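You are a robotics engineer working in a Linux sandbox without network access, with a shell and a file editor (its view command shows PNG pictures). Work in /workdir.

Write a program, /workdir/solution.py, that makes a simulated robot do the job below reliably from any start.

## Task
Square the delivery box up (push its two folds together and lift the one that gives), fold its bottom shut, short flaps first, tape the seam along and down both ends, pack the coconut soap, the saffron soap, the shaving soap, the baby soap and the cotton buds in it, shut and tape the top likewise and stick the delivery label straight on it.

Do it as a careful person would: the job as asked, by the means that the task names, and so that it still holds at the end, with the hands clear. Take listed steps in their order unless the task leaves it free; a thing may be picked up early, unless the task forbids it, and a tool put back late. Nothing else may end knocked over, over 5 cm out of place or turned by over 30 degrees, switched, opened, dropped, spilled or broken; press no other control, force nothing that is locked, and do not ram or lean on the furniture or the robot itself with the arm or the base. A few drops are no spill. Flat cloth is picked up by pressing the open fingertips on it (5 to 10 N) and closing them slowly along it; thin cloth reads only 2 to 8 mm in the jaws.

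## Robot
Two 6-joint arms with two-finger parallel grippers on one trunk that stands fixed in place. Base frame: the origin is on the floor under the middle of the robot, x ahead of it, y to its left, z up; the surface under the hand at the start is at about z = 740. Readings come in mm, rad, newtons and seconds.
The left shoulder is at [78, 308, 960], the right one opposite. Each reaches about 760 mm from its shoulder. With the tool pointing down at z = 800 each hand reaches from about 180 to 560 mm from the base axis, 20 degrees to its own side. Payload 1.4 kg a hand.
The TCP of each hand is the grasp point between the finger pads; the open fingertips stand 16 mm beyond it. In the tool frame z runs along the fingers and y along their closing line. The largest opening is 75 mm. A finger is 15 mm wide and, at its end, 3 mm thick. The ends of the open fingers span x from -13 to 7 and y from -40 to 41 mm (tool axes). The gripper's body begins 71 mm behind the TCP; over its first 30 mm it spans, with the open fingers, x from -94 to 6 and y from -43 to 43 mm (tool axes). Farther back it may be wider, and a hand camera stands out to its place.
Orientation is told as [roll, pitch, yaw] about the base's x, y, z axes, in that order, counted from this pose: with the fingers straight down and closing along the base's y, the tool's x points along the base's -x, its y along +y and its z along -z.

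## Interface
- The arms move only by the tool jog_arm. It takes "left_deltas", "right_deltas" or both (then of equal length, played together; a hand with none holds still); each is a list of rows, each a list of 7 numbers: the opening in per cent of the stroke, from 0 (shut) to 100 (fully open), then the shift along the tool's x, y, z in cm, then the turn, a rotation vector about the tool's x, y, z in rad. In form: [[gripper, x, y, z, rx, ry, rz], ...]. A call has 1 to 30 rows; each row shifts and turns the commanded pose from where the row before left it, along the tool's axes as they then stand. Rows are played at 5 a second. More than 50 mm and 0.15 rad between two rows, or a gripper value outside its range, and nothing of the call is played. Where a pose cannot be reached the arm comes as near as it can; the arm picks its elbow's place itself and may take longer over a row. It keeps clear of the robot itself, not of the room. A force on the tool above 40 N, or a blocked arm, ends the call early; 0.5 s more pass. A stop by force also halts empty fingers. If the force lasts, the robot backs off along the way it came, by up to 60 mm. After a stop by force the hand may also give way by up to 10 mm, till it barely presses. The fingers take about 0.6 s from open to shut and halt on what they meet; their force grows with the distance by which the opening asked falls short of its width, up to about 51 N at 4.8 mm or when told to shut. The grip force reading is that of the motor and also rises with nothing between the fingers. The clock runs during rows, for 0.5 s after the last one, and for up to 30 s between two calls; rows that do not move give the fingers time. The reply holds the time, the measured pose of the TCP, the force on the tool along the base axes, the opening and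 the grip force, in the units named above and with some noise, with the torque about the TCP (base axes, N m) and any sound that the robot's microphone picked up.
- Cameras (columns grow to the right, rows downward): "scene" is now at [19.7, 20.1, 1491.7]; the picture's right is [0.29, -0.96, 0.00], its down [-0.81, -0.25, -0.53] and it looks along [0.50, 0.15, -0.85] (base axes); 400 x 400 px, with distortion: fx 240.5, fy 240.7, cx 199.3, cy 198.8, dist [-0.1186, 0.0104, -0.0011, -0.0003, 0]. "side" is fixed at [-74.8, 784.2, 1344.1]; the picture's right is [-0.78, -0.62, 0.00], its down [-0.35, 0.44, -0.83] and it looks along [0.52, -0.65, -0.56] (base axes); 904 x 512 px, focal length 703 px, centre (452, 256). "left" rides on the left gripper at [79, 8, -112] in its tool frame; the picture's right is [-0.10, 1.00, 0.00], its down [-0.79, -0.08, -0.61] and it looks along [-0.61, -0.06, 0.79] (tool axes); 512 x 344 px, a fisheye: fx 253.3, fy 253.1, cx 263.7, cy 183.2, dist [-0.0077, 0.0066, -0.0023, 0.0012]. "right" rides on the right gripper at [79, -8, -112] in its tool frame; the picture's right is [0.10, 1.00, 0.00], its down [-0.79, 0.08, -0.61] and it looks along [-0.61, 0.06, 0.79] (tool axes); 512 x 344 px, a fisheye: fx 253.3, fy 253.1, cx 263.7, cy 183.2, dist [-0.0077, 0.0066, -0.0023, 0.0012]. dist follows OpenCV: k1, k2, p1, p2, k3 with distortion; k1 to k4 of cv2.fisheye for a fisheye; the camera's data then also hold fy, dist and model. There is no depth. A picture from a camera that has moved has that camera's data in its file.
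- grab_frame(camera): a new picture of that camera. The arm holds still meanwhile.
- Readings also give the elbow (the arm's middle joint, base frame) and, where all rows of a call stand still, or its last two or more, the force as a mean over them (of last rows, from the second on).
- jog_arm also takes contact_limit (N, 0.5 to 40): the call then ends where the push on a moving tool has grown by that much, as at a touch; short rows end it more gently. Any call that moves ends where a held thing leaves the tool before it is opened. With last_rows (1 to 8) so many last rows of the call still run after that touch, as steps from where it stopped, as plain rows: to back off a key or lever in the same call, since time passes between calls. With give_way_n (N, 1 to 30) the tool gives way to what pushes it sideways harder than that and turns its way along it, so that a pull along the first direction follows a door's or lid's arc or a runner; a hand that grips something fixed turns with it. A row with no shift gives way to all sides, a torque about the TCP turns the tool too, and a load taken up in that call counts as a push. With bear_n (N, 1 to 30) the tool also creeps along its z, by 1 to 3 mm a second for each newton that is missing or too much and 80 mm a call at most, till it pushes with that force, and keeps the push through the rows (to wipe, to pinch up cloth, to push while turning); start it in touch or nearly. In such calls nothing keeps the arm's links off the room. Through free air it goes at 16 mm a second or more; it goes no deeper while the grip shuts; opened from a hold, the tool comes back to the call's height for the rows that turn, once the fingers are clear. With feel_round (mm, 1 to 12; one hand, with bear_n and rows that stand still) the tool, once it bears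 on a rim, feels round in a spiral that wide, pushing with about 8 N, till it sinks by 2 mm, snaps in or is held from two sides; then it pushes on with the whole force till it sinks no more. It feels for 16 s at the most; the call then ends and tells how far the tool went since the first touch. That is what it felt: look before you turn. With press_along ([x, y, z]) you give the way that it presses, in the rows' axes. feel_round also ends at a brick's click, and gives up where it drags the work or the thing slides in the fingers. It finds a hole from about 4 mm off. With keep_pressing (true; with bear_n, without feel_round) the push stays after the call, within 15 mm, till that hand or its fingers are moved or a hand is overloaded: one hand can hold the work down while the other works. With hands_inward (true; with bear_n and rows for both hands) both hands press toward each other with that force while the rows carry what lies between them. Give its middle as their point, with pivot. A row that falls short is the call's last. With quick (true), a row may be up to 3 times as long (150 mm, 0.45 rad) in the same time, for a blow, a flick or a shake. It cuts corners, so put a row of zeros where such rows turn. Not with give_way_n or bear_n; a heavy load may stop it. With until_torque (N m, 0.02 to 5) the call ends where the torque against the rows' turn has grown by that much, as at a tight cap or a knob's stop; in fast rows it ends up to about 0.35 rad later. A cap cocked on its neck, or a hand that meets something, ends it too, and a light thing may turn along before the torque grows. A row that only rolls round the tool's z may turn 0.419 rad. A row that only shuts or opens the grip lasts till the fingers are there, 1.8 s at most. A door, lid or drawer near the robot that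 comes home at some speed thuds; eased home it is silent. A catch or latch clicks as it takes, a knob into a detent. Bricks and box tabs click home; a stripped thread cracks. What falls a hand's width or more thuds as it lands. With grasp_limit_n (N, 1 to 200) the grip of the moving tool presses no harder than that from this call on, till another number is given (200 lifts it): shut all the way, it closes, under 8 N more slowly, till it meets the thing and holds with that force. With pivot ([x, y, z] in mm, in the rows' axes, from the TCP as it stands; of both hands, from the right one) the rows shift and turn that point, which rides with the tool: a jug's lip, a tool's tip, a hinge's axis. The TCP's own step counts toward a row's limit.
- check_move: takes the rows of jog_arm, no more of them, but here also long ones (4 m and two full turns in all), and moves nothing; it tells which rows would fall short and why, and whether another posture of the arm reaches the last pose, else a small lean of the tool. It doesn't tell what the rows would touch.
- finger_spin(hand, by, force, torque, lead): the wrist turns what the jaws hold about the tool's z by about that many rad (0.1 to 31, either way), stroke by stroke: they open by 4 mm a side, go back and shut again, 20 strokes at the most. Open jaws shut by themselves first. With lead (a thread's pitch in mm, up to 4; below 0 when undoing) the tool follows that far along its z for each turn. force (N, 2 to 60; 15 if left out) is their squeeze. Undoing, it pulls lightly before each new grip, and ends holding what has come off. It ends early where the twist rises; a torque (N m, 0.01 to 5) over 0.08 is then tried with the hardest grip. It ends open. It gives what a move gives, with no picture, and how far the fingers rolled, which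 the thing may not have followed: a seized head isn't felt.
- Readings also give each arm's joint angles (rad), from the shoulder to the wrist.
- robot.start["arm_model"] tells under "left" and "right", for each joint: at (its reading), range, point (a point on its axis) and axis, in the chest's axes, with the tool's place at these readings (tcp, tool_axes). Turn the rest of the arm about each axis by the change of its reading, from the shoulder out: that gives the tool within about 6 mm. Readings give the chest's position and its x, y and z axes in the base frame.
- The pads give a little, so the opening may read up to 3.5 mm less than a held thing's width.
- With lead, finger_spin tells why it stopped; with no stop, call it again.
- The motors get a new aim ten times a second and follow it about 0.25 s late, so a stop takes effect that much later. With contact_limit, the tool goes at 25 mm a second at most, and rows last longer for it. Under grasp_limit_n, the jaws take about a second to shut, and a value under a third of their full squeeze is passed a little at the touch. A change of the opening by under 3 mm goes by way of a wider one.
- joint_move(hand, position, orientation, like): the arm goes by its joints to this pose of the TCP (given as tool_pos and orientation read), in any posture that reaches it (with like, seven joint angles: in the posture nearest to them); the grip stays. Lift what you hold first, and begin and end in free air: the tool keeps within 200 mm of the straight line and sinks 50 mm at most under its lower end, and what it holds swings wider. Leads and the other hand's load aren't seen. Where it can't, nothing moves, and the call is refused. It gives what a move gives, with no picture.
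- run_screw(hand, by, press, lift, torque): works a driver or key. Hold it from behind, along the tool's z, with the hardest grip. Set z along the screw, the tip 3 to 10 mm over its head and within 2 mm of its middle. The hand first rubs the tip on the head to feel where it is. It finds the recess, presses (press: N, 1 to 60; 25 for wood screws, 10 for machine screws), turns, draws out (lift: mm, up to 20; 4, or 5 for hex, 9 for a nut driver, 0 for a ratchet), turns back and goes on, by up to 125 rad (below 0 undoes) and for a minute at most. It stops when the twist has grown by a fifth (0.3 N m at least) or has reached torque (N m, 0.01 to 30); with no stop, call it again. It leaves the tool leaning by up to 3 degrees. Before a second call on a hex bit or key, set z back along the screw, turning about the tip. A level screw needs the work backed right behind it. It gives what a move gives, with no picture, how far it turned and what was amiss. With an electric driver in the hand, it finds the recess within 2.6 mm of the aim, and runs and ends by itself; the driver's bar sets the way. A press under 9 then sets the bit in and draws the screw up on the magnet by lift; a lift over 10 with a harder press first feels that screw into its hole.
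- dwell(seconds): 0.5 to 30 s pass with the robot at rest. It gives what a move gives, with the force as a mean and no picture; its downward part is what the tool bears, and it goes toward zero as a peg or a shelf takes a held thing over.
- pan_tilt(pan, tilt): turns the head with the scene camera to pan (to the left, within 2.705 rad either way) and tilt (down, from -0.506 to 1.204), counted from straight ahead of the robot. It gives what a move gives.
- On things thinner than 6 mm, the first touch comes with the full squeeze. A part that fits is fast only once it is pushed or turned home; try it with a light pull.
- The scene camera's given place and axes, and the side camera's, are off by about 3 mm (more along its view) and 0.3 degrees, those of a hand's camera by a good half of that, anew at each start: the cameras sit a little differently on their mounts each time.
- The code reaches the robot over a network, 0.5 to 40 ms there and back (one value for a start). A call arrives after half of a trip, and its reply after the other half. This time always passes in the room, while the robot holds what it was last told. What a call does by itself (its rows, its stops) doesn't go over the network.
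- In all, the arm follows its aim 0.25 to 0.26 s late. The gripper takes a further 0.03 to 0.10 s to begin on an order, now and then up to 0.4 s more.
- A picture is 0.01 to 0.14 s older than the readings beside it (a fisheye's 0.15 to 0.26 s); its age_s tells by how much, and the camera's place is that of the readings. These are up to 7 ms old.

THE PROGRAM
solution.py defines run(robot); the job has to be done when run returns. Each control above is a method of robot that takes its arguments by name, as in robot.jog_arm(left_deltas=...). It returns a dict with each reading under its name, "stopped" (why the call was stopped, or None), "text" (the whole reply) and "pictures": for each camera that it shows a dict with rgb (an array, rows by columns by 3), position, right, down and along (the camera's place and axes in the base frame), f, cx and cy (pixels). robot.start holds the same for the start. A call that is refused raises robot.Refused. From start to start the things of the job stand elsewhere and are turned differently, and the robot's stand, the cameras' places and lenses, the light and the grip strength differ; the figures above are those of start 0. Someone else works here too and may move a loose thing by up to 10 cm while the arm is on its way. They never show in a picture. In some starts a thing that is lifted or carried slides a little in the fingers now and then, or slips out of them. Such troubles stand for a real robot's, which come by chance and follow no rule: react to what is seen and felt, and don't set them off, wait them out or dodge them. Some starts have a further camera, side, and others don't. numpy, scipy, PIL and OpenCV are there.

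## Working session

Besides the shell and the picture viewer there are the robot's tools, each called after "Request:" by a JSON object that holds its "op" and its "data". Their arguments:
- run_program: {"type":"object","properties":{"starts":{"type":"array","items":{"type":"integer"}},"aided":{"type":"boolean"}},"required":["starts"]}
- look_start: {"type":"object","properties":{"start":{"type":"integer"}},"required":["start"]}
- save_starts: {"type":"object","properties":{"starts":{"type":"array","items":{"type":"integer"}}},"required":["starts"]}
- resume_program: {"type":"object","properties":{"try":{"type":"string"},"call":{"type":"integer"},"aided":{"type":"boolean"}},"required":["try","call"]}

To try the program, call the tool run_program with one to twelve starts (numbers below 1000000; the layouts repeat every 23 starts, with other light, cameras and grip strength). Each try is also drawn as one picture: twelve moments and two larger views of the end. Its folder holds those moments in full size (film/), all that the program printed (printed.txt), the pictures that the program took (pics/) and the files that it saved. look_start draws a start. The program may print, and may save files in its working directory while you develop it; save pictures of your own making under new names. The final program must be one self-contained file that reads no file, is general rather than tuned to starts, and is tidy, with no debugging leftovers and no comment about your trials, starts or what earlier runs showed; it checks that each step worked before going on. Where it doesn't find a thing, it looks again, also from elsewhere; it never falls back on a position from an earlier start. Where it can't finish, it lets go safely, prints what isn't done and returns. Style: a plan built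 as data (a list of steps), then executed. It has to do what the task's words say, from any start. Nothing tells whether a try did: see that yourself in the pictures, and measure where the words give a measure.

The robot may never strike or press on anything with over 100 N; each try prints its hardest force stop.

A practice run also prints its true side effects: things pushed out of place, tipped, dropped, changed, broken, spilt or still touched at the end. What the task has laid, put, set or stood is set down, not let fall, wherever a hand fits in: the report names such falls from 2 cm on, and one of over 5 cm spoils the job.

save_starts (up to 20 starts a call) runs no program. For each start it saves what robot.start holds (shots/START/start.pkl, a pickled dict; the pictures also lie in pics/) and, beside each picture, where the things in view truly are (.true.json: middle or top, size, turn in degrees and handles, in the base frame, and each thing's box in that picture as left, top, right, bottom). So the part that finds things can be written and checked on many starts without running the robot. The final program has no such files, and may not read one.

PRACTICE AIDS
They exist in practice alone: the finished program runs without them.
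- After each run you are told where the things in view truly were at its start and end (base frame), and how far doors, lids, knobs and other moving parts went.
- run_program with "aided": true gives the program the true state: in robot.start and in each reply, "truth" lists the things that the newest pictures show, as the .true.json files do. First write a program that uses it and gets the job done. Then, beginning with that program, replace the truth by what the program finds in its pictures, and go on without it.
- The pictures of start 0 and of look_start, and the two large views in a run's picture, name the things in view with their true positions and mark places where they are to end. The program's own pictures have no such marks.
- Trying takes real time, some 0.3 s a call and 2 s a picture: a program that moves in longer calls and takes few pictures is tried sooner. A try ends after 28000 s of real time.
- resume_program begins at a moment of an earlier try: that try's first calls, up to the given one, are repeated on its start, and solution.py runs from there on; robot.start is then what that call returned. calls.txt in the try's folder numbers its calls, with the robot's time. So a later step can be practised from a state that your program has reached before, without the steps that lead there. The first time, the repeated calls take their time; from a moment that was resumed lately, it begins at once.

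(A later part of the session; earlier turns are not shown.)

```bash
cd /workdir; ls; wc -l src/*.py dev/*.py; cat dev/go.sh; cat dev/drv.py
```

```text
dev
pics
runs
shots
solution.py
src
start0
view
   241 src/a_geom.py
   118 src/b_model.py
    64 src/c_body.py
   352 src/d_rig.py
   210 src/e_sight.py
   126 src/f_things.py
   253 src/g_job.py
   347 src/h_box.py
   285 src/i_goods.py
   203 src/j_tape.py
   133 src/k_label.py
   235 src/l_plan.py
    49 dev/cal1.py
    27 dev/cal2.py
    33 dev/cal3.py
    35 dev/cal4.py
    32 dev/cal5.py
    30 dev/col.py
    81 dev/drv.py
    40 dev/dry.py
     5 dev/ed.py
    40 dev/exp_held.py
    34 dev/feas1.py
     5 dev/fm.py
    16 dev/lay.py
    15 dev/mont.py
     7 dev/sh.py
    24 dev/slots.py
    22 dev/sv.py
    21 dev/t1.py
    18 dev/t2.py
    43 dev/t3.py
    16 dev/t4.py
    25 dev/t5.py
    17 dev/t6.py
     9 dev/t7.py
    26 dev/t8.py
    12 dev/truth.py
   184 dev/x.py
   399 dev/y.py
  3832 total
#!/bin/bash
# usage: go.sh 'drive args'
cat > /workdir/solution.py <<EOF
import sys; sys.path.insert(0,'/workdir/dev')
sys.modules.pop('drv',None)
from drv import *
def run(robot): drive(robot,$1)
EOF
"""development driver: logging, checkpoints, comparison with the truth"""
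import sys,os,pickle,time,traceback,glob; sys.path.insert(0,'/workdir/src')
for m in [m for m in sys.modules if m[1:2]=='_' and m[0].isalpha()]: del sys.modules[m]
from l_plan import *
import l_plan
def fmt(w):
    if isinstance(w,np.ndarray):
        if w.shape==(4,4): return '<%.0f %.0f %.0f>'%(*w[:2,3],heading(w[:3,0])/DEG)
        return '['+' '.join(fmt(x) for x in w)+']'
    if isinstance(w,(list,tuple)): return '('+' '.join(fmt(x) for x in w)+')'
    if isinstance(w,dict): return fmt(list(w.values()))
    if isinstance(w,(float,np.floating)): return ('%.0f' if abs(w)>=10 else '%.1f' if abs(w)>=1 else '%.2f')%w
    return str(w)
def say(*w): print(*map(fmt,w),flush=True)
def log(*w): open('log.txt','a').write(('' if w[0]=='|' else '\n')+' '.join(map(fmt,w))+' ')
class XJob(Job):
    n=0; t=0
    def call(s,control,**kw):
        r=Job.call(s,control,**kw); s.n+=1; s.t=r.get('t',s.t)
        if control!='grab_frame' and control!='dwell': s.truth={}
        for t in r.get('truth',[]) if control=='grab_frame' else []: s.truth[t['name']]=t
        odd=[l for l in r['text'].split('\n') if not l.startswith(('t:','left_','right_','chest','head','taken','stops so far','heard: rip')) and 'joints allow' not in l]
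        if odd or r['stopped']: log('  !',s.n,control,str(r['stopped'] or odd)[:150])
        return r
    def look(s,*c):
        V=Job.look(s,*c)
        if s.keep: pickle.dump((V,s.dump()),open(f'views{s.n}.pkl','wb'))
        return V
    def dump(s): return {k:v for k,v in s.__dict__.items() if k not in('robot','clutter','ground','spare_map')}
    def note(s,*w):
        if w[0]=='box': w=(w[0],w[1],np.r_[w[2][:2],w[2][2:]/DEG].round().astype(int))
        if w[0]=='TROUBLE': w+=(' '.join(f'{f.name}:{f.lineno}' for f in traceback.extract_tb(w[1].__traceback__)[1:]),); say(s.n,*w)
        log('  ',s.n,*w)
    def put_box(s,box):
        Job.put_box(s,box); T=s.truth; e=[]; fl=[]
        for k,(M,h) in box.parts.items():
            n='delivery box'+('' if k=='front' else f' {k} wall' if isinstance(k,str) else f' {k[0]} {"bottom" if k[1]>0 else "top"} flap')
            if n in T and 'centre' in T[n]:
                if isinstance(k,str): e.append(M[:3,3]-T[n]['centre'])
                elif k[1]==box.upper_end and abs(T[n].get('now',0))>2: fl.append('%s=%.0f'%(k[0][0],T[n]['now']))
        if e and 'off' not in s.__dict__: s.off=np.mean(e,0)*(1,1,0)
        if e or fl: log('|','err',*([max(e-s.off,key=np.linalg.norm).round().astype(int)] if e else []),*fl,*['c=%.0f'%T[n]['now'] for n in T if n.endswith(('right wall','left wall')) and 'now' in T[n]][:1])
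    def put(s,name,P):
        Job.put(s,name,P); t=s.truth.get({'gun':'red tape gun','feeder':'delivery label'}.get(name,name))
        if t: log('|','err',(P[:2,3]-t['centre'][:2]-getattr(s,'off',Z)[:2]).round().astype(int),round(wrap(heading(P[:3,0])/DEG-t['yaw'],90)))
def drive(robot,ck=None,last=99,keep=False,hook=None,tries=1):
    job=XJob(robot); job.truth={}; first=0
    if ck:
        first=ck[1]; d=pickle.load(open(glob.glob(f'/workdir/runs/{ck[0]}*/ck{first}.pkl')[0],'rb')); job.__dict__.update(d); job.things.update(FIXED)
        if 't' in robot.start:
            for a in job.arms.values(): a.read(robot.start)
    job.keep=keep
    if hook: hook(job)
    for i,(name,step,*args) in list(enumerate(PLAN))[first:last+1]:
        pickle.dump({k:v for k,v in job.__dict__.items() if k!='robot'},open(f'ck{i}.pkl','wb')); log(f'STEP {i} call {job.n} t {job.t:.0f}:',name); t=time.process_time()
        try:
            attempt(job,step,args,tries)
        except Exception as e:
            tb=traceback.extract_tb(e.__traceback__); m=f'FAILED step {i} call {job.n}: {e!r} '+' '.join(f'{f.name}:{f.lineno}' for f in tb[1:]); log(m); say(m if not isinstance(e,Trouble) else m[:24]); return job
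        log('   cpu',time.process_time()-t)
    pickle.dump({k:v for k,v in job.__dict__.items() if k!='robot'},open(f'ck{i+1}.pkl','wb')); log(f'STEP {i+1} call {job.n} t {job.t:.0f}: end'); say('done',job.n,job.t)
    return job
def why(job,hand,poses,blocks,gap=None,beside=None,floor=0,touched=()):
    a=job.arms[hand]; out=[]
    for T in poses:
        q,m=a.posture_for(T.pose if isinstance(T,Aim) else T); c,r=a.body(q,gap); c=c[0]
        jm=np.minimum(q-JOINT_LOW,JOINT_HIGH-q); o=[(100*m,'q%d'%(jm.argmin()+1) if jm.min()<=m+1e-2 else 'reach')]
        ids={id(b):n for n,B in job.things.items() for b in B}
        ds=[(block_distance([b],c)-r,ids.get(id(b),'?')) for b in blocks]+[(job.clutter(c)-r,'clutter')]
        if touched: ds.append((np.where(np.arange(len(r))<2*len(FINGER_BALLS),99,block_distance(touched,c)+10-r),'touched'))
        if beside is not None: ds.append(((cdist(c,beside[0].reshape(-1,3))-beside[1]).min(1)-10-r,'arm'))
        o+=[(d.min(),f'{n}/{d.argmin()}') for d,n in ds]; out.append('%.0f:%s'%min(o))
    return hand[0]+' '+' '.join(out)
def explain(job,mod):
    "after each best_choice in mod, tell what limits the best"
    def bc(score,*a,**k):
        r=best_choice(score,*a,**k); e=job.ease; o=[]
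        job.ease=lambda *a,**k:(o.append(why(job,*a,**k)),e(*a,**k))[1]; score(r[1],-np.inf); del job.ease
        if r[0]<3: log('      why',r[0],r[1],' | '.join(o))
        return r
    mod.best_choice=bc
```

```bash
cd /workdir; cat src/j_tape.py; cat src/l_plan.py
```

```text
from i_goods import *

# ----------------------------------------------------------------------------------------------
# Taping
# ----------------------------------------------------------------------------------------------

GUN_GRASP = GUN_LYING @ pose((-48, -17.5, -5), tool_axes(-Z, -Y))
GUN_WEIGHT, GUN_CENTRE = 3.9, vec(33, 3, 27)
ROLLER, ROLLER_RADIUS = vec(141, -50, 29), 12.5
END, LID = LENGTH / 2 + CARD, HALF_HEIGHT["front"] + CARD / 2
FAR, TOP_FACE, NEAR = X, Z, -X
WALL_HIGH, WALL_LOW = 46.0, -5.0
TAPE_PER_RIP = 17.0
FLANK = vec(7, 0, -8)


def rolling(F, grasp, face, place, press=0.0, out=0.0):
    """The aim that has the gun's roller on a face of the box, at a height on a wall or an x on the top."""
    spot = vec(place, 0, LID) if face is TOP_FACE else face * END + Z * place
    pitch = (np.interp(place, (20, 75), (86, 74)) if face is FAR else np.interp(spot[0], (-END, 15, END), (47, 86, 72))) * DEG
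    gun = F @ pose(spot + face * (ROLLER_RADIUS + out), rot(Y, pitch) @ np.column_stack([X, Z, -Y])) @ pose(-ROLLER)
    return Aim(gun @ grasp, -press * F[:3, :3] @ face, apply(inv(grasp), ROLLER))


def gun_lean(job, place):
    """How far the hand has to lean about the handle to reach the gun there."""
    blocks = job.blocks(["gun"])

    def score(lean):
        T = place @ GUN_GRASP @ pose(R=rot(X, lean))
        return min(5, job.ease("right", [T, T @ pose((0, 0, -45))], blocks, 40)) - 5 * abs(lean)

    return max(np.arange(-20, 58, 2) * DEG, key=score)


def take_gun(job):
    """Grips the gun's handle; the gun comes round square to the jaws as they shut."""
    def choose():
        return "right", GUN_GRASP @ pose(R=rot(X, gun_lean(job, job.places["gun"]))), 48

    if "right" in job.held:
        return
    arm, left_at = job.arms["right"], job.places.get("gun")
    reach_for(job, "gun", choose)
    if left_at is not None and apart(left_at, job.places["gun"])[0] > 20:
        job.gun_home = job.places["gun"]
    job.note("gun lean", gun_lean(job, job.places["gun"]) / DEG)
    job.grip(right=0)
    if not 18 < arm.gap < 40:
        raise Trouble("the fingers missed the tape gun's handle")
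    hold(job, "right", "gun", GUN_GRASP, GUN_WEIGHT, GUN_CENTRE)
    job.follow(right=[job.above("right", arm.aim.pose, rise, Z) for rise in (15, 100)])
    job.note("gun gap", arm.gap)


def lay_gun_down(job):
    """Stands the gun on its edge, and lets it roll flat between the loosening jaws."""
    arm, grasp, lean = job.arms["right"], job.held["right"][1], gun_lean(job, job.gun_home)

    def tilted(loose):
        edge = vec(0, -math.copysign(63, lean), 0)
        return job.gun_home @ turn_about(edge, X, lean - loose) @ grasp @ pose(R=rot(X, loose))

    job.travel(right=job.above("right", tilted(0), 90, Z))
    job.arrive(right=shifted(tilted(0), 3 * Z))
    arm.carry()
    job.follow(right=tilted(0))
    del job.held["right"]
    for loose in np.linspace(0, lean, int(abs(lean) / (14 * DEG)) + 1)[1:]:
        job.open_to(right=22 * math.cos(loose) + 26 * abs(math.sin(loose)))
        job.follow(4, right=tilted(loose))
    job.grip(right=48)
    job.put("gun", job.gun_home)
    job.follow(right=job.above("right", arm.aim.pose, 90))
    job.grip(right=STROKE)
    still_there(job, "right", "gun")


def put_gun_back(job):
    for _ in range(3):
        if "right" in job.held:
            lay_gun_down(job)
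        if "gun" not in job.places:
            look_anew(job, "gun")
        if max(vec(*apart(job.places["gun"], job.gun_home)) / (30, 18 * DEG)) < 1:
            return
        take_gun(job)
    raise Trouble("the tape gun is not back in its place")


def plan_helper(job, gun_aims, aim_for, low, high, gap, touched=()):
    """The best of a family of aims for the left hand, which keep clear of the right arm with the gun."""
    right, blocks = job.arms["right"], job.blocks(["box"])
    centres, radii = right.body(np.array([right.posture_for(aim.pose)[0] for aim in gun_aims]))
    beside = centres, np.tile(radii, len(gun_aims))

    def score(values, floor):
        return job.ease("left", [aim_for(values), aim_for(values, 25)], blocks, gap, beside, floor, touched)

    ease, values = best_choice(score, low, high, tries=200, enough=25)
    job.note("helper", ease, values)
    if ease < 0:
        raise Trouble("the left hand has no room to steady the box")
    return lambda *arguments: aim_for(values, *arguments)


def roll_along(job, F, face, start, end, steady=None):
    """Rolls the tape on from start to end, and over it again while too little of it was heard to come off."""
    grasp, heard = job.held["right"][1], job.rips
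    needed = round((abs(end - start) + 6) / TAPE_PER_RIP)

    def step(place, press, out=0.0):
        job.feel(right=rolling(F, grasp, face, place, press, out), **({"left": steady(0, press)} if steady else {}))

    step(start, 0, 4)
    step(start, 2)
    for press, way in ((5, (start, end)), (7, (end, start)), (7, (start, end))):
        for place in np.linspace(*way, int(abs(end - start) / 6) + 2):
            step(place, press)
        job.note("rolled", face, job.rips - heard, needed, apply(inv(F) @ job.arms["right"].tool() @ inv(grasp), ROLLER))
        if way[0] == start and job.rips - heard >= needed:
            break
    return job.rips - heard


def tape_far_end(job):
    """Lays the tape up the far wall, with the left fingertips behind the near wall."""
    def backing(values, out=0.0, force=0.0):
        R = aimed(*values * DEG)
        reach = ((SHUT_FINGERS[:, :3] - TIP) @ R[0] + SHUT_FINGERS[:, 3]).max()
        return tip_at(apply(F, (-END - reach - out, 0, 22)), F[:3, :3] @ R, force * F[:3, 0])

    F, grasp = ready_to_tape(job)
    steady = plan_helper(job, [rolling(F, grasp, FAR, z) for z in (WALL_LOW, WALL_HIGH)], backing, (-70, 35, -90), (10, 75, 90), 0)
    job.open_to(left=0)
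    job.travel(right=rolling(F, grasp, FAR, WALL_HIGH, 0, 18), left=steady(25))
    job.arrive(right=rolling(F, grasp, FAR, WALL_LOW, 0, 9), left=steady(1))
    laid = roll_along(job, F, FAR, WALL_LOW, WALL_HIGH, steady)
    job.follow(6, right=[rolling(F, grasp, FAR, WALL_HIGH, 0, out) for out in (0, 14)], left=[steady(0), steady(25)])
    if not laid:
        raise Trouble("no tape came off on the far wall")


def ready_to_tape(job):
    """Takes the gun if need be; returns the box's frame, and the usual grasp shifted to where the roller truly is."""
    for _ in range(3):
        take_gun(job)
        F, arm = job.box.frame(), job.arms["right"]
        if apart(arm.aim.pose, rolling(F, GUN_GRASP, TOP_FACE, 0).pose)[1] > 50 * DEG:
            job.travel(right=rolling(F, GUN_GRASP, FAR, WALL_HIGH, 0, 25))
        views = job.watch_box("left")
        job.see_box(views, rigid=True)
        grasp = see_hold(job, "right", views + job.look("right"))
        if apart(grasp, GUN_GRASP)[1] < 9 * DEG:
            return job.box.frame(), shifted(GUN_GRASP, ROLLER - apply(GUN_GRASP @ inv(grasp), ROLLER))
        put_gun_back(job)
    raise Trouble("the tape gun does not stay straight in the fingers")


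def tape_top(job):
    """Lays the tape along the seam; the left hand holds the flaps shut till the tape does."""
    def holding(values, out=0.0, force=0.0):
        spot = (values[0], 0, LID + 2.4 * out + 7 * math.sin(values[2] * DEG))
        return tip_at(apply(F, spot), F[:3, :3] @ aimed(*values[1:] * DEG), -Z * (18 if force else 0))

    F, grasp = ready_to_tape(job)
    steady = plan_helper(job, [rolling(F, grasp, TOP_FACE, x) for x in (END, 20)], holding, (-65, -30, 20), (-50, 0, 45), 56)
    job.open_to(left=56)
    job.travel(left=steady(25))
    for out in (16, 12, 8, 5, 2, 0):
        job.feel(left=steady(out))
    job.follow(left=steady(0, 1))
    job.note("flaps held", apply(inv(F), job.arms["left"].tip()), job.arms["left"].push())
    job.put_box(job.box.changed(flaps={(wall, job.box.upper_end): SQUARE for wall in WALLS}))
    job.follow(right=[rolling(F, grasp, FAR, LID + 20, 0, 10), rolling(F, grasp, TOP_FACE, END - 7, 0, 12)])
    laid = roll_along(job, F, TOP_FACE, END - 7, 20, steady)
    job.follow(left=[steady(0), steady(25)])
    job.travel(left=PARKED["left"])
    laid += roll_along(job, F, TOP_FACE, 14, 7 - END)
    job.follow(6, right=[rolling(F, grasp, TOP_FACE, 7 - END, 0, out) for out in (0, 14)])
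    if laid < 9:
        raise Trouble("too little tape came off along the seam")


def tape_near_end(job):
    """Lays the tape down the near wall, with the left fingers' flank on the far edge, and tears it off."""
    def hooking(values, out=0.0, force=0.0):
        R = F[:3, :3] @ rot(Y, -values[0] * DEG)
        T = pose(apply(F, (END - 2.6, 0, LID - 2.4)) + out * R[:, 0], R @ rot(X, -values[1] * DEG) @ aimed(0, 0, values[2] * DEG))
        return Aim(T @ pose(-FLANK), -R[:, 0] * force / math.cos(values[0] * DEG), FLANK)

    F, grasp = ready_to_tape(job)
    gun_aims = [rolling(F, grasp, TOP_FACE, 7 - END, 0, 14), rolling(F, grasp, NEAR, WALL_HIGH), rolling(F, grasp, NEAR, WALL_LOW)]
    steady = plan_helper(job, gun_aims, hooking, (15, -10, -30), (45, 55, 30), 0, job.box.blocks)
    job.open_to(left=0)
    job.travel(left=steady(25))
    job.follow(right=rolling(F, grasp, NEAR, LID + 24, 0, 10))
    job.arrive(right=rolling(F, grasp, NEAR, WALL_HIGH - 4, 0, 9), left=steady(0))
    laid = roll_along(job, F, NEAR, WALL_HIGH - 4, WALL_LOW - 4, steady)
    job.follow(6, right=[rolling(F, grasp, NEAR, WALL_LOW, 0, out) for out in (0, 25)], left=[steady(0), steady(25)])
    job.follow(right=rolling(F, grasp, NEAR, 105, 0, 30))
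    if not laid:
        raise Trouble("no tape came off on the near wall")
from k_label import *

# ----------------------------------------------------------------------------------------------
# Choosing where on the bench each part of the job is done
# ----------------------------------------------------------------------------------------------

ON_FLAPS, ON_BOTTOM = Z * (HALF_HEIGHT["front"] + FLAP), Z * LID


def squaring_needs(job, F):
    pitch = squaring_pitch(job, F)
    stages = [at_folds(F, pitch, 0, 0, 0, -3, 13), at_folds(F, pitch, *OPENING[-1])]
    return [(hand, aims, 0, None) for hand, aims in both(stages).items()]


def laying_needs(job, F):
    T = shifted(F, Z * (WIDTH / 2 + 10))
    stages = [at_walls(USUAL_HOLD, T, END + out) for out in (0, 20)]
    return [(hand, aims, STROKE, None) for hand, aims in both(stages).items()]


def standing_needs(job, F):
    stages = [at_walls(USUAL_HOLD, shifted(F, ON_FLAPS) @ pose(R=rot(Z, -SQUARE) @ rot(Y, SQUARE)), END + 20)]
    return [(hand, aims, STROKE, None) for hand, aims in both(stages).items()] + folding_needs(F, SHORT, (-22, 117))


def folding_needs(F, sides, folds):
    return [(hand, [on_flap(H, fold) for fold in folds], 50, None) for rise in (ON_FLAPS, ON_BOTTOM)
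            for hand, H in facing_hinges(shifted(F, rise), sides).items()]


def taping_needs(job, F):
    spots = ((FAR, WALL_LOW, 0, 9), (FAR, LID + 20, 0, 10), (NEAR, 105, 0, 30), (NEAR, WALL_LOW, 0, 25))
    aims = [rolling(shifted(F, rise), GUN_GRASP, *spot) for rise in (ON_FLAPS, ON_BOTTOM) for spot in spots]
    return [("right", aims, 24, carried_balls(job, "gun", GUN_GRASP))] + folding_needs(F, LONG, (-22, 90))


def packing_needs(job, F):
    ways = [slot_way(F, size_of(job, name), slot) for name, slot in SLOTS.items()]
    return [("left", [Aim(T @ grasp) for way, grasp in ways for T in way[2::3]], 40, None)]


# For each station: what the hands need there, half the floor that the box takes (along x and y), how much of that
# may overhang the bench, and the best and the farthest allowed x, y and yaw.
STATIONS = {
    "taping": (taping_needs, (135, 80), 40, (440, 110, 0), (90, 110, 12)),
    "folding": (standing_needs, (125, 125), 55, (400, 80, 90), (110, 130, 10)),
    "packing": (packing_needs, (125, 125), 65, (400, 110, 70), (110, 140, 30)),
    "laying": (laying_needs, (125, 110), 45, (400, 100, 0), (130, 150, 15)),
    "squaring": (squaring_needs, (122, 171), 35, (400, 100, 0), (170, 170, 25)),
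}
ROUND = ("squaring", "laying", "folding", "taping", "packing", "folding")


def floor_taken(F, half, height=250):
    return [block(F, (-half[0], -half[1], 20), (half[0], half[1], height))]


def choose_station(job, name):
    needs, half, overhang, best, span = STATIONS[name]
    solids = job.blocks(["box", "table", *GOODS])
    goods = [lattice(job.things[good], 30) for good in GOODS if good in job.places]
    now = job.box.frame()

    def score(values, floor):
        F = flat_pose(values[0], values[1], values[2] * DEG)
        taken = floor_taken(F, half, 150)
        points = lattice(taken, 45)
        cost = np.abs(values - best) @ (0.02, 0.02, 0.1) + sum(block_distance(taken, good).min() < 15 for good in goods)
        if name == "squaring":
            cost += 0.03 * np.linalg.norm((F - now)[:2, 3]) + 5 * apart(F, now)[1]
        worst = min(16, block_distance(solids, points).min(), job.clutter(points).min(), job.ground.inside(points).min() + overhang + 16)
        for hand, aims, gap, carried in needs(job, F) if worst - cost > floor else ():
            if worst - cost > floor:
                job.arms[hand].carry(balls=carried)
                worst = min(worst, job.ease(hand, aims, solids, gap, None, floor + cost, FIXED["table"]))
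                job.arms[hand].carry()
        return worst - cost

    seeds = [best, (*now[:2, 3], heading(now[:3, 0]) / DEG)]
    ease, values = best_choice(score, vec(*best) - span, vec(*best) + span, seeds, 250, 15.5)
    job.note("station", name, ease, values)
    job.stations[name] = flat_pose(values[0], values[1], values[2] * DEG)


def plan_stations(job):
    """Chooses the stations, and maps how far each spot of the bench lies from all that they need."""
    low = np.zeros(FLOOR.shape[:2], np.uint8)
    for name, (needs, half, *_) in STATIONS.items():
        choose_station(job, name)
        for hand, aims, gap, carried in needs(job, job.stations[name]):
            arm = job.arms[hand]
            arm.carry(balls=carried)
            centres, radii = arm.body(np.array([arm.posture_for(aim.pose)[0] for aim in aims]), gap)
            for centre, radius in zip(centres.reshape(-1, 3), np.tile(radii, len(aims))):
                if centre[2] - radius < TABLE + 62:
                    cell = ((centre - FLOOR[0, 0]) / CELL).round().astype(int)
                    cv2.circle(low, (int(cell[1]), int(cell[0])), round(radius / CELL), 1, -1)
            arm.carry()
        low |= block_distance(floor_taken(job.stations[name], half), FLOOR + 30 * Z) < 0
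    for first, second in zip(ROUND, ROUND[1:]):
        for centre in np.linspace(job.stations[first][:3, 3], job.stations[second][:3, 3], 5):
            low |= np.linalg.norm(FLOOR - centre, axis=-1) < 130
    job.spare_map = CELL * ndimage.distance_transform_edt(low == 0) - 10


def make_room(job):
    """Moves the packets that stand where the box or the hands will be."""
    for name in GOODS:
        if name not in job.packed and (name not in job.places or job.spare(lattice(job.things[name])).min() < 0):
            move_packet(job, name)


# ----------------------------------------------------------------------------------------------
# The steps
# ----------------------------------------------------------------------------------------------

def square_box(job):
    for _ in range(3):
        job.see_box()
        if job.box.corner > 72 * DEG:
            return
        if job.box.corner < 10 * DEG:
            slide_flat_box(job, job.stations["squaring"])
        square_up(job, job.stations["laying"])
    raise Trouble("the box does not stay open")


def turn_up(job, end, station):
    """Rolls the box over till that end is up."""
    while job.box.upper_end != end:
        tip_forward(job, job.stations[station])
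        job.see_box(rigid=end == TOP)


def fold_short_flaps(job):
    F = bring_box(job, job.stations["folding"])
    fold_pair(job, F, SHORT, *((117, 7, 20, 75) if job.packed else (145, 7, 12, 86)))
    if see_flaps(job)[0].min() < 60:
        raise Trouble("a short flap does not stay down")


def tuck_short_flaps(job):
    """Over the goods the short flaps cannot be bent far enough to stay level, so a long flap is laid on them."""
    trap_short_flaps(job, bring_box(job, job.stations["folding"]))
    if see_flaps(job)[1].max() < 22:
        raise Trouble("the long flap does not stay over the short ones")


def fold_long_flaps(job):
    front_toward = SIDE[label_approach(job)[0]] * Y if job.packed else None
    fold_pair(job, bring_box(job, job.stations["taping"], front_toward), LONG, 90, 14, 20, 53)
    if see_flaps(job)[1].min() < 38:
        raise Trouble("a long flap does not stay down")


def stand_clear(job):
    job.travel(**PARKED)


def taping_steps(end):
    return [(f"tape the {end} seam down its far end", tape_far_end),
            (f"tape the {end} seam along", tape_top),
            (f"tape the {end} seam down its near end", tape_near_end),
            ("put the tape gun back", put_gun_back)]


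PLAN = [
    ("find the things", survey),
    ("choose where to work", plan_stations),
    ("make room", make_room),
    ("square the box up", square_box),
    ("stand the box bottom up", turn_up, BOTTOM, "folding"),
    ("fold the bottom's short flaps", fold_short_flaps),
    ("fold the bottom's long flaps", fold_long_flaps),
    *taping_steps("bottom"),
    ("turn the box over", turn_up, TOP, "taping"),
    *[(f"pack the {name}", pack, name) for name in SLOTS],
    ("fold the top's short flaps", fold_short_flaps),
    ("tuck the top's short flaps under", tuck_short_flaps),
    ("fold the top's long flaps", fold_long_flaps),
    *taping_steps("top"),
    ("stick the label on", stick_label),
    ("check the label", check_label),
    ("take the hands clear", stand_clear),
]


def let_go(job):
    """Takes the pushes off, opens the fingers that carry nothing, and draws the hands back."""
    for hand, arm in job.arms.items():
        if hand in job.held and job.held[hand][0] != "label" and arm.gap < 10:
            del job.held[hand]
            arm.carry()
    job.follow(**{hand: arm.tool() for hand, arm in job.arms.items()})
    for hand, arm in job.arms.items():
        if hand not in job.held and arm.opening < arm.gap - 0.8:
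            job.grip(**{hand: min(STROKE, arm.gap + 14)})
        if job.room(hand, arm.posture(), job.blocks()).min() < 12:
            job.follow(6, **{hand: job.above(hand, arm.aim.pose, 40, Z if hand in job.held else None)})


def recover(job):
    """After a step has gone wrong: frees the hands, puts a held packet down and looks at the box again."""
    let_go(job)
    for hand, (name, grasp) in list(job.held.items()):
        if name in GOODS:
            put_aside(job, hand, parking_spot(job, hand, name, grasp)[1])
    if job.stations:
        see_flaps(job) if job.box.upper_end else job.see_box()


def attempt(job, step, arguments, tries=4):
    for tried in range(tries):
        try:
            if tried:
                recover(job)
            return step(job, *arguments)
        except (Trouble, job.robot.Refused) as trouble:
            job.note("TROUBLE", trouble)
            if tried == tries - 1:
                raise


def run(robot):
    job = Job(robot)
    for index, (_, step, *arguments) in enumerate(PLAN):
        try:
            attempt(job, step, arguments)
        except (Trouble, robot.Refused) as trouble:
            print(f"Stopped because {trouble}. Not done: {'; '.join(words for words, *_ in PLAN[index:])}.")
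            for last in (recover, put_gun_back, stand_clear):
                with contextlib.suppress(Trouble, robot.Refused):
                    last(job)
            return
```

```bash
cd /workdir; cat src/a_geom.py src/b_model.py src/c_body.py
```

```text
import contextlib
import math

import cv2
import numpy as np
from scipy import ndimage
from scipy.optimize import least_squares
from scipy.spatial.distance import cdist
from scipy.spatial.transform import Rotation

# ----------------------------------------------------------------------------------------------
# Geometry (mm and rad; poses are 4 x 4 matrices in the base frame)
# ----------------------------------------------------------------------------------------------

X, Y, Z = np.eye(3)
DEG = math.pi / 180
TABLE = 740.0


def vec(*values):
    return np.array(values, float)


def unit(v):
    v = np.asarray(v, float)
    return v / np.linalg.norm(v)


def rot(axis, angle):
    return cv2.Rodrigues(np.asarray(axis, float) * angle)[0]


def rotvec(R):
    return Rotation.from_matrix(R[:3, :3]).as_rotvec()


def pose(p=(0, 0, 0), R=None):
    T = np.eye(4)
    T[:3, 3] = p
    if R is not None:
        T[:3, :3] = R
    return T


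def inv(T):
    return pose(-T[:3, :3].T @ T[:3, 3], T[:3, :3].T)


def apply(T, points):
    return np.asarray(points, float) @ T[:3, :3].T + T[:3, 3]


def shifted(T, by):
    return pose(T[:3, 3] + by, T[:3, :3])


def turn_about(point, axis, angle):
    R = rot(axis, angle)
    return pose(point - R @ point, R)


def blend(A, B, s):
    turn = rotvec(A[:3, :3].T @ B[:3, :3])
    return pose(A[:3, 3] + s * (B[:3, 3] - A[:3, 3]), A[:3, :3] @ rot(turn, s))


def apart(A, B):
    """Distance and angle between two poses."""
    return np.linalg.norm(A[:3, 3] - B[:3, 3]), np.linalg.norm(rotvec(A[:3, :3].T @ B[:3, :3]))


def wrap(angle, period=2 * math.pi):
    return (angle + period / 2) % period - period / 2


def heading(v):
    return math.atan2(v[1], v[0])


def level(angle):
    return vec(math.cos(angle), math.sin(angle), 0)


def flat_pose(x, y, yaw, z=TABLE):
    return pose((x, y, z), rot(Z, yaw))


def tool_axes(fingers, closing):
    """Tool orientation from the fingers' direction and, roughly, their closing line."""
    z = unit(fingers)
    x = unit(np.cross(closing, z))
    return np.column_stack([x, np.cross(z, x), z])


def aimed(yaw, lean, roll=0.0):
    """Tool that leans from straight down toward the heading yaw and is rolled about its fingers."""
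    return rot(Z, yaw) @ rot(Y, -lean) @ np.diag([-1.0, 1.0, -1.0]) @ rot(Z, roll)


# ----------------------------------------------------------------------------------------------
# Arm kinematics
# ----------------------------------------------------------------------------------------------

SIDE = {"left": 1, "right": -1}
JOINT_AXES = (Z, Y, Y, Y, Z, X)
JOINT_ZERO = vec(0, 0, math.pi / 2, 0, 0, 0)
LINKS = (vec(20, 0, 0), vec(0, 0, 264), vec(245, 0, 60), vec(74, 0, 0), vec(0, 0, 0), vec(166.3, 0, -44))
TOOL_IN_WRIST = np.column_stack([-Z, Y, X])
JOINT_LOW = vec(-2.58, -1.535, 0.035, -1.535, -1.535, -2.059)
JOINT_HIGH = vec(2.58, 2.059, 3.054, 1.535, 1.535, 2.059)


def arm_base(hand):
    return vec(60, 300 * SIDE[hand], 960)


def joints_from_reading(hand, a):
    s = SIDE[hand]
    return vec(-s * a[0], a[1], a[3], a[4], s * (a[5] - math.pi / 2), -s * a[6])


def chain(hand, q):
    """Tool pose, and each joint's point, axis and link orientation."""
    p, R, points, axes, frames = arm_base(hand), np.eye(3), [], [], []
    for axis, angle, link in zip(JOINT_AXES, q - JOINT_ZERO, LINKS):
        points.append(p)
        axes.append(R @ axis)
        R = R @ rot(axis, angle)
        frames.append(R)
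        p = p + R @ link
    return pose(p, R @ TOOL_IN_WRIST), np.array(points), np.array(axes), frames


def forward(hand, q):
    return chain(hand, q)[0]


def wrist_radius(postures):
    """How far the wrist stands out from the shoulder's upright axis."""
    angles = np.cumsum(postures[:, 1:4] - JOINT_ZERO[1:4], axis=1)
    return LINKS[0][0] + np.cos(angles) @ np.array(LINKS)[1:4, 0] + np.sin(angles) @ np.array(LINKS)[1:4, 2]


def inverse(hand, T):
    """Joint angles for a tool pose, and their least margin to a limit (below 0: out of reach)."""
    R = T[:3, :3] @ TOOL_IN_WRIST.T
    wrist = T[:3, 3] - R @ LINKS[5] - arm_base(hand)
    q1 = heading(wrist)
    M = rot(Z, -q1) @ R
    pitch = math.atan2(-M[2, 0], M[0, 0])
    q5 = math.asin(max(-1.0, min(1.0, M[1, 0])))
    q6 = math.atan2(-M[1, 2], M[1, 1])
    out = math.hypot(wrist[0], wrist[1]) - LINKS[0][0] - LINKS[3][0] * math.cos(pitch)
    up = wrist[2] + LINKS[3][0] * math.sin(pitch)
    upper, fore, span = LINKS[1][2], math.hypot(LINKS[2][0], LINKS[2][2]), math.hypot(out, up)
    bend = math.acos(max(-1.0, min(1.0, (span ** 2 - upper ** 2 - fore ** 2) / (2 * upper * fore))))
    q2 = math.atan2(out, up) - math.atan2(fore * math.sin(bend), upper + fore * math.cos(bend))
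    q3 = bend + math.atan2(LINKS[2][2], LINKS[2][0])
    q = vec(q1, q2, q3, wrap(pitch - q2 - q3 + math.pi / 2), q5, q6)
    margin = min((q - JOINT_LOW).min(), (JOINT_HIGH - q).min(), (upper + fore - 3 - span) / 100,
                 (math.hypot(*wrist[:2]) - 80) / 100)
    return q, margin


# ----------------------------------------------------------------------------------------------
# Cameras
# ----------------------------------------------------------------------------------------------

class View:
    """A picture with its lens and its camera's pose."""

    def __init__(self, data):
        self.rgb = np.asarray(data["rgb"])
        self.height, self.width = self.rgb.shape[:2]
        axes = np.column_stack([data["right"], data["down"], data["along"]])
        self.pose = pose(data["position"], Rotation.from_matrix(axes).as_matrix())
        self.focal = vec(data["f"], data.get("fy", data["f"]))
        self.centre = vec(data["cx"], data["cy"])
        self.model = data.get("model", "pinhole")
        self.dist = np.asarray(data.get("dist", np.zeros(5)), float)
        self.hidden = None

    def _distort(self, x, y):
        k1, k2, p1, p2, k3 = self.dist
        r2 = x * x + y * y
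        gain = 1 + r2 * (k1 + r2 * (k2 + r2 * k3))
        return (x * gain + 2 * p1 * x * y + p2 * (r2 + 2 * x * x),
                y * gain + p1 * (r2 + 2 * y * y) + 2 * p2 * x * y)

    def _fisheye_gain(self, angle):
        a2 = angle * angle
        return 1 + a2 * (self.dist[0] + a2 * (self.dist[1] + a2 * (self.dist[2] + a2 * self.dist[3])))

    def pixels(self, local):
        """Pixels of points given in the camera's own frame."""
        x, y, z = local[..., 0], local[..., 1], local[..., 2]
        if self.model == "fisheye":
            r = np.maximum(np.hypot(x, y), 1e-9)
            angle = np.minimum(np.arctan2(r, z), 1.8)
            scale = angle * self._fisheye_gain(angle) / r
            u, v = x * scale, y * scale
        else:
            z = np.maximum(z, 1e-3)
            u, v = self._distort(np.clip(x / z, -3, 3), np.clip(y / z, -3, 3))
        return np.stack([u, v], -1) * self.focal + self.centre

    def project(self, points):
        return self.pixels(apply(inv(self.pose), points))

    def local_rays(self, pixels):
        n = (np.asarray(pixels, float) - self.centre) / self.focal
        u, v = n[..., 0], n[..., 1]
        if self.model == "fisheye":
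            r = np.maximum(np.hypot(u, v), 1e-9)
            angle = r
            for _ in range(5):
                angle = r / self._fisheye_gain(angle)
            return np.stack([u / r * np.sin(angle), v / r * np.sin(angle), np.cos(angle)], -1)
        x, y = u, v
        for _ in range(15):
            du, dv = self._distort(x, y)
            x, y = x + u - du, y + v - dv
        rays = np.stack([x, y, np.ones_like(x)], -1)
        return rays / np.linalg.norm(rays, axis=-1, keepdims=True)

    def rays(self, pixels):
        return self.local_rays(pixels) @ self.pose[:3, :3].T

    def on_level(self, pixels, z):
        """Where the pixels' rays meet the level plane at height z."""
        rays, eye = self.rays(pixels), self.pose[:3, 3]
        return eye + rays * ((z - eye[2]) / np.minimum(rays[..., 2:], -1e-6))

    def usable(self, pixels, border=3):
        u, v = pixels[..., 0], pixels[..., 1]
        ok = (u >= border) & (v >= border) & (u < self.width - 1 - border) & (v < self.height - 1 - border)
        if self.model == "fisheye":
            ok &= np.hypot(u - self.centre[0], v - self.centre[1]) < 1.03 * self.focal[0]
        if self.hidden is not None:
            ok &= ~self.hidden[np.where(ok, v, 0).astype(int), np.where(ok, u, 0).astype(int)]
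        return ok
from a_geom import *

# ----------------------------------------------------------------------------------------------
# Shapes made of blocks: a block is a pair of its middle's pose and its half sizes
# ----------------------------------------------------------------------------------------------

CARD = 3.6
LENGTH, WIDTH = 200.0, 140.0
HALF_HEIGHT = {"front": 50.6, "right": 47.0, "back": 50.6, "left": 47.0}
FLAP = 71.3
WALLS = ("front", "right", "back", "left")
BOTTOM, TOP = 1, -1
FLAPS = [(wall, end) for wall in WALLS for end in (BOTTOM, TOP)]
FLAT = 2.2 * DEG


def block(T, low, high):
    low, high = vec(*low), vec(*high)
    return T @ pose((low + high) / 2), np.abs(high - low) / 2


def placed(T, blocks):
    return [(T @ middle, half) for middle, half in blocks]


def disc(T, radius, low, high):
    side = radius * math.tan(math.pi / 12)
    return [block(T @ pose(R=rot(Z, k * math.pi / 6)), (-radius, -side, low), (radius, side, high)) for k in range(6)]


def lattice(blocks, spacing=15.0):
    """Points that fill the blocks."""
    return np.vstack([apply(T, np.stack(np.meshgrid(*[np.linspace(-h, h, int(2 * h / spacing) + 2) for h in half]), -1))
                     .reshape(-1, 3) for T, half in blocks])


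def wall_frames(corner):
    """Each wall's inner face (x along it, y inward, z toward the bottom) about the box's middle."""
    along, across = X * LENGTH / 2, level(corner) * WIDTH / 2
    return {"front": pose(-across), "right": pose(along, rot(Z, corner)),
            "back": pose(across, rot(Z, math.pi)), "left": pose(-along, rot(Z, corner + math.pi))}


def carton(T, corner=90 * DEG, flaps=None):
    """Blocks of the box at pose T; flaps maps (wall, end) to the inward fold."""
    blocks = {}
    for name, frame in wall_frames(corner).items():
        half, high = (LENGTH if name in ("front", "back") else WIDTH) / 2, HALF_HEIGHT[name]
        blocks[name] = block(T @ frame, (-half - 1, -CARD, -high), (half + 1, 0, high))
        for end in (BOTTOM, TOP):
            fold = (flaps or {}).get((name, end), 0.0)
            hinge = T @ frame @ pose((0, -CARD / 2, end * high), rot(X, -end * fold))
            blocks[name, end] = block(hinge, (2.3 - half, -CARD / 2, 0), (half - 2.3, CARD / 2, end * FLAP))
    return blocks


def ray_depths(blocks, eye, rays):
    """How far along each ray the nearest block is met (infinite where none is)."""
    nearest = np.full(rays.shape[:-1], np.inf)
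    for T, half in blocks:
        origin = (eye - T[:3, 3]) @ T[:3, :3]
        slope = 1 / (rays @ T[:3, :3] + 1e-12)
        a, b = (-half - origin) * slope, (half - origin) * slope
        enter, leave = np.minimum(a, b).max(-1), np.maximum(a, b).min(-1)
        nearest = np.where((enter < leave) & (enter > 0) & (enter < nearest), enter, nearest)
    return nearest


def sample(image, pixels):
    """The image's values at fractional pixels, for an array of any shape."""
    flat = pixels.reshape(-1, 2).astype(np.float32)
    count = len(flat)
    flat = np.pad(flat, ((0, 1000 - count % 1000), (0, 0))).reshape(-1, 1000, 2)
    values = cv2.remap(image, flat, None, cv2.INTER_LINEAR, borderMode=cv2.BORDER_REPLICATE)
    return values.reshape((-1,) + image.shape[2:])[:count].reshape(pixels.shape[:-1] + image.shape[2:])


class Outline:
    """Points on the visible rims of a shape, each tied to its block, with outward normals in the picture."""

    def __init__(self, view, blocks, screens=(), spacing=7.0):
        eye, owner, local, tangent = view.pose[:3, 3], [], [], []
        for index, (T, half) in enumerate(blocks):
            seen = (eye - T[:3, 3]) @ T[:3, :3]
            for a, b, c in ((0, 1, 2), (1, 2, 0), (2, 0, 1)):
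                count = int(2 * half[a] / spacing)
                for sb, sc in ((1, 1), (1, -1), (-1, 1), (-1, -1)):
                    if count and (sb * seen[b] > half[b]) != (sc * seen[c] > half[c]):
                        points = np.zeros((count, 3))
                        points[:, a] = (np.arange(count) + 0.5) * 2 / count - 1
                        points[:, b], points[:, c] = sb, sc
                        owner += [index] * count
                        local += list(points)
                        tangent += [T[:3, a]] * count
        self.owner, self.local = np.array(owner, int), np.reshape(local, (-1, 3))
        points = self.points(blocks)
        self.pixels = view.project(points)
        along = view.project(points + np.reshape(tangent, (-1, 3))) - self.pixels
        scale = np.linalg.norm(along, axis=1)
        self.normals = np.column_stack([along[:, 1], -along[:, 0]]) / np.maximum(scale, 1e-9)[:, None]
        inward = view.project(self.points(blocks, 0.99)) - self.pixels
        self.normals *= np.where((inward * self.normals).sum(1) > 0, -1, 1)[:, None]
        depth = np.linalg.norm(points - eye, axis=1)
        free = ray_depths(list(blocks) + list(screens), eye, (points - eye) / depth[:, None]) > depth - 0.5
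        self.behind = ray_depths(blocks, eye, view.rays(self.pixels + 1.0 * self.normals)) - depth
        self.outer = np.isinf(self.behind)
        for out in (2.5, 4.0, 6.0):
            self.outer &= np.isinf(ray_depths(blocks, eye, view.rays(self.pixels + out * self.normals)))
        self.keep(free & view.usable(self.pixels) & (scale * spacing > 1.0))

    def points(self, blocks, shrink=1.0):
        poses, halves = np.array([b[0] for b in blocks])[self.owner], np.array([b[1] for b in blocks])[self.owner]
        return np.einsum("nij,nj->ni", poses[:, :3, :3], self.local * halves * shrink) + poses[:, :3, 3]

    def keep(self, chosen):
        for name in ("owner", "local", "pixels", "normals", "behind", "outer"):
            setattr(self, name, getattr(self, name)[chosen])
        return self
from b_model import *

# ----------------------------------------------------------------------------------------------
# The arm as a set of balls, for keeping clear of things
# ----------------------------------------------------------------------------------------------


def beads(start, end, count):
    return np.linspace(start, end, count)


ARM_BALLS = {
    1: beads((0, 0, 60, 42), (0, 0, 264, 46), 5),
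    2: beads((30, 0, 55, 42), (215, 0, 60, 34), 6),
    3: np.array([(0, 14, 0, 36), (0, -14, 0, 36), (35, 0, 55, 32), (74, 0, 48, 32), (74, 0, 72, 31),
                 *[(*(vec(74, 0) + 16 * level(k * 60 * DEG)[:2]), 89, 15) for k in range(6)]]),
}
HAND_BALLS = np.vstack([
    beads((-44, 0, -118, 35), (-44, 0, -175, 36), 3),
    *[beads((x, -31, -86, 16), (x, 31, -86, 16), 4) for x in (-81, -56, -32, -7)],
    beads((0, 0, -130, 8), (64, 0, -124, 9), 5), (85, 8, -120, 17), (85, -8, -120, 17),
])
FINGER_BALLS = np.vstack([
    (-4, 0, 13, 3), (4, 0, 13, 3), (3, 1, 5, 4), (-7, 1, 5, 4), beads((2, 2, -4, 5), (-12, 2, -4, 5), 2),
    beads((1, 3, -15, 6), (-18, 3, -15, 6), 3), beads((0, 5, -28, 7), (-28, 5, -28, 7), 3),
    beads((-2, 8, -42, 9), (-41, 8, -42, 9), 3), beads((-5, 14, -59, 13), (-78, 14, -64, 13), 4),
])


def turns(axis, angles):
    K = np.cross(np.eye(3), axis)
    return np.eye(3) + np.sin(angles)[:, None, None] * K + (1 - np.cos(angles))[:, None, None] * (K @ K)


def hand_balls(gap, carried=None):
    """Balls of the gripper in the tool frame, the fingers first."""
    finger = FINGER_BALLS + (0, gap / 2, 0, 0)
    return np.vstack([finger, finger * (1, -1, 1, 1), HAND_BALLS] + ([] if carried is None else [carried]))


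def arm_balls(hand, postures, tool_balls):
    """Centres (posture, ball, 3) and radii of the tool's and the links' balls."""
    angles = np.atleast_2d(postures) - JOINT_ZERO
    p, R = np.tile(arm_base(hand), (len(angles), 1)), np.eye(3)
    centres = []
    for joint, (axis, link) in enumerate(zip(JOINT_AXES, LINKS)):
        R = R @ turns(axis, angles[:, joint])
        if joint in ARM_BALLS:
            centres.append(p[:, None] + ARM_BALLS[joint][:, :3] @ R.transpose(0, 2, 1))
        p = p + R @ link
    centres.insert(0, p[:, None] + tool_balls[:, :3] @ (R @ TOOL_IN_WRIST).transpose(0, 2, 1))
    return np.concatenate(centres, 1), np.concatenate([tool_balls[:, 3]] + [b[:, 3] for b in ARM_BALLS.values()])


def block_distance(blocks, points):
    """Signed distance from each point to the nearest block."""
    nearest = np.full(points.shape[:-1], np.inf)
    for T, half in blocks:
        out = np.abs((points - T[:3, 3]) @ T[:3, :3]) - half
        beyond = np.maximum(out, 0)
        distance = np.sqrt(np.einsum("...i,...i", beyond, beyond))
        inside = np.maximum(np.maximum(out[..., 0], out[..., 1]), out[..., 2])
        nearest = np.minimum(nearest, distance + np.minimum(inside, 0))
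    return nearest
```

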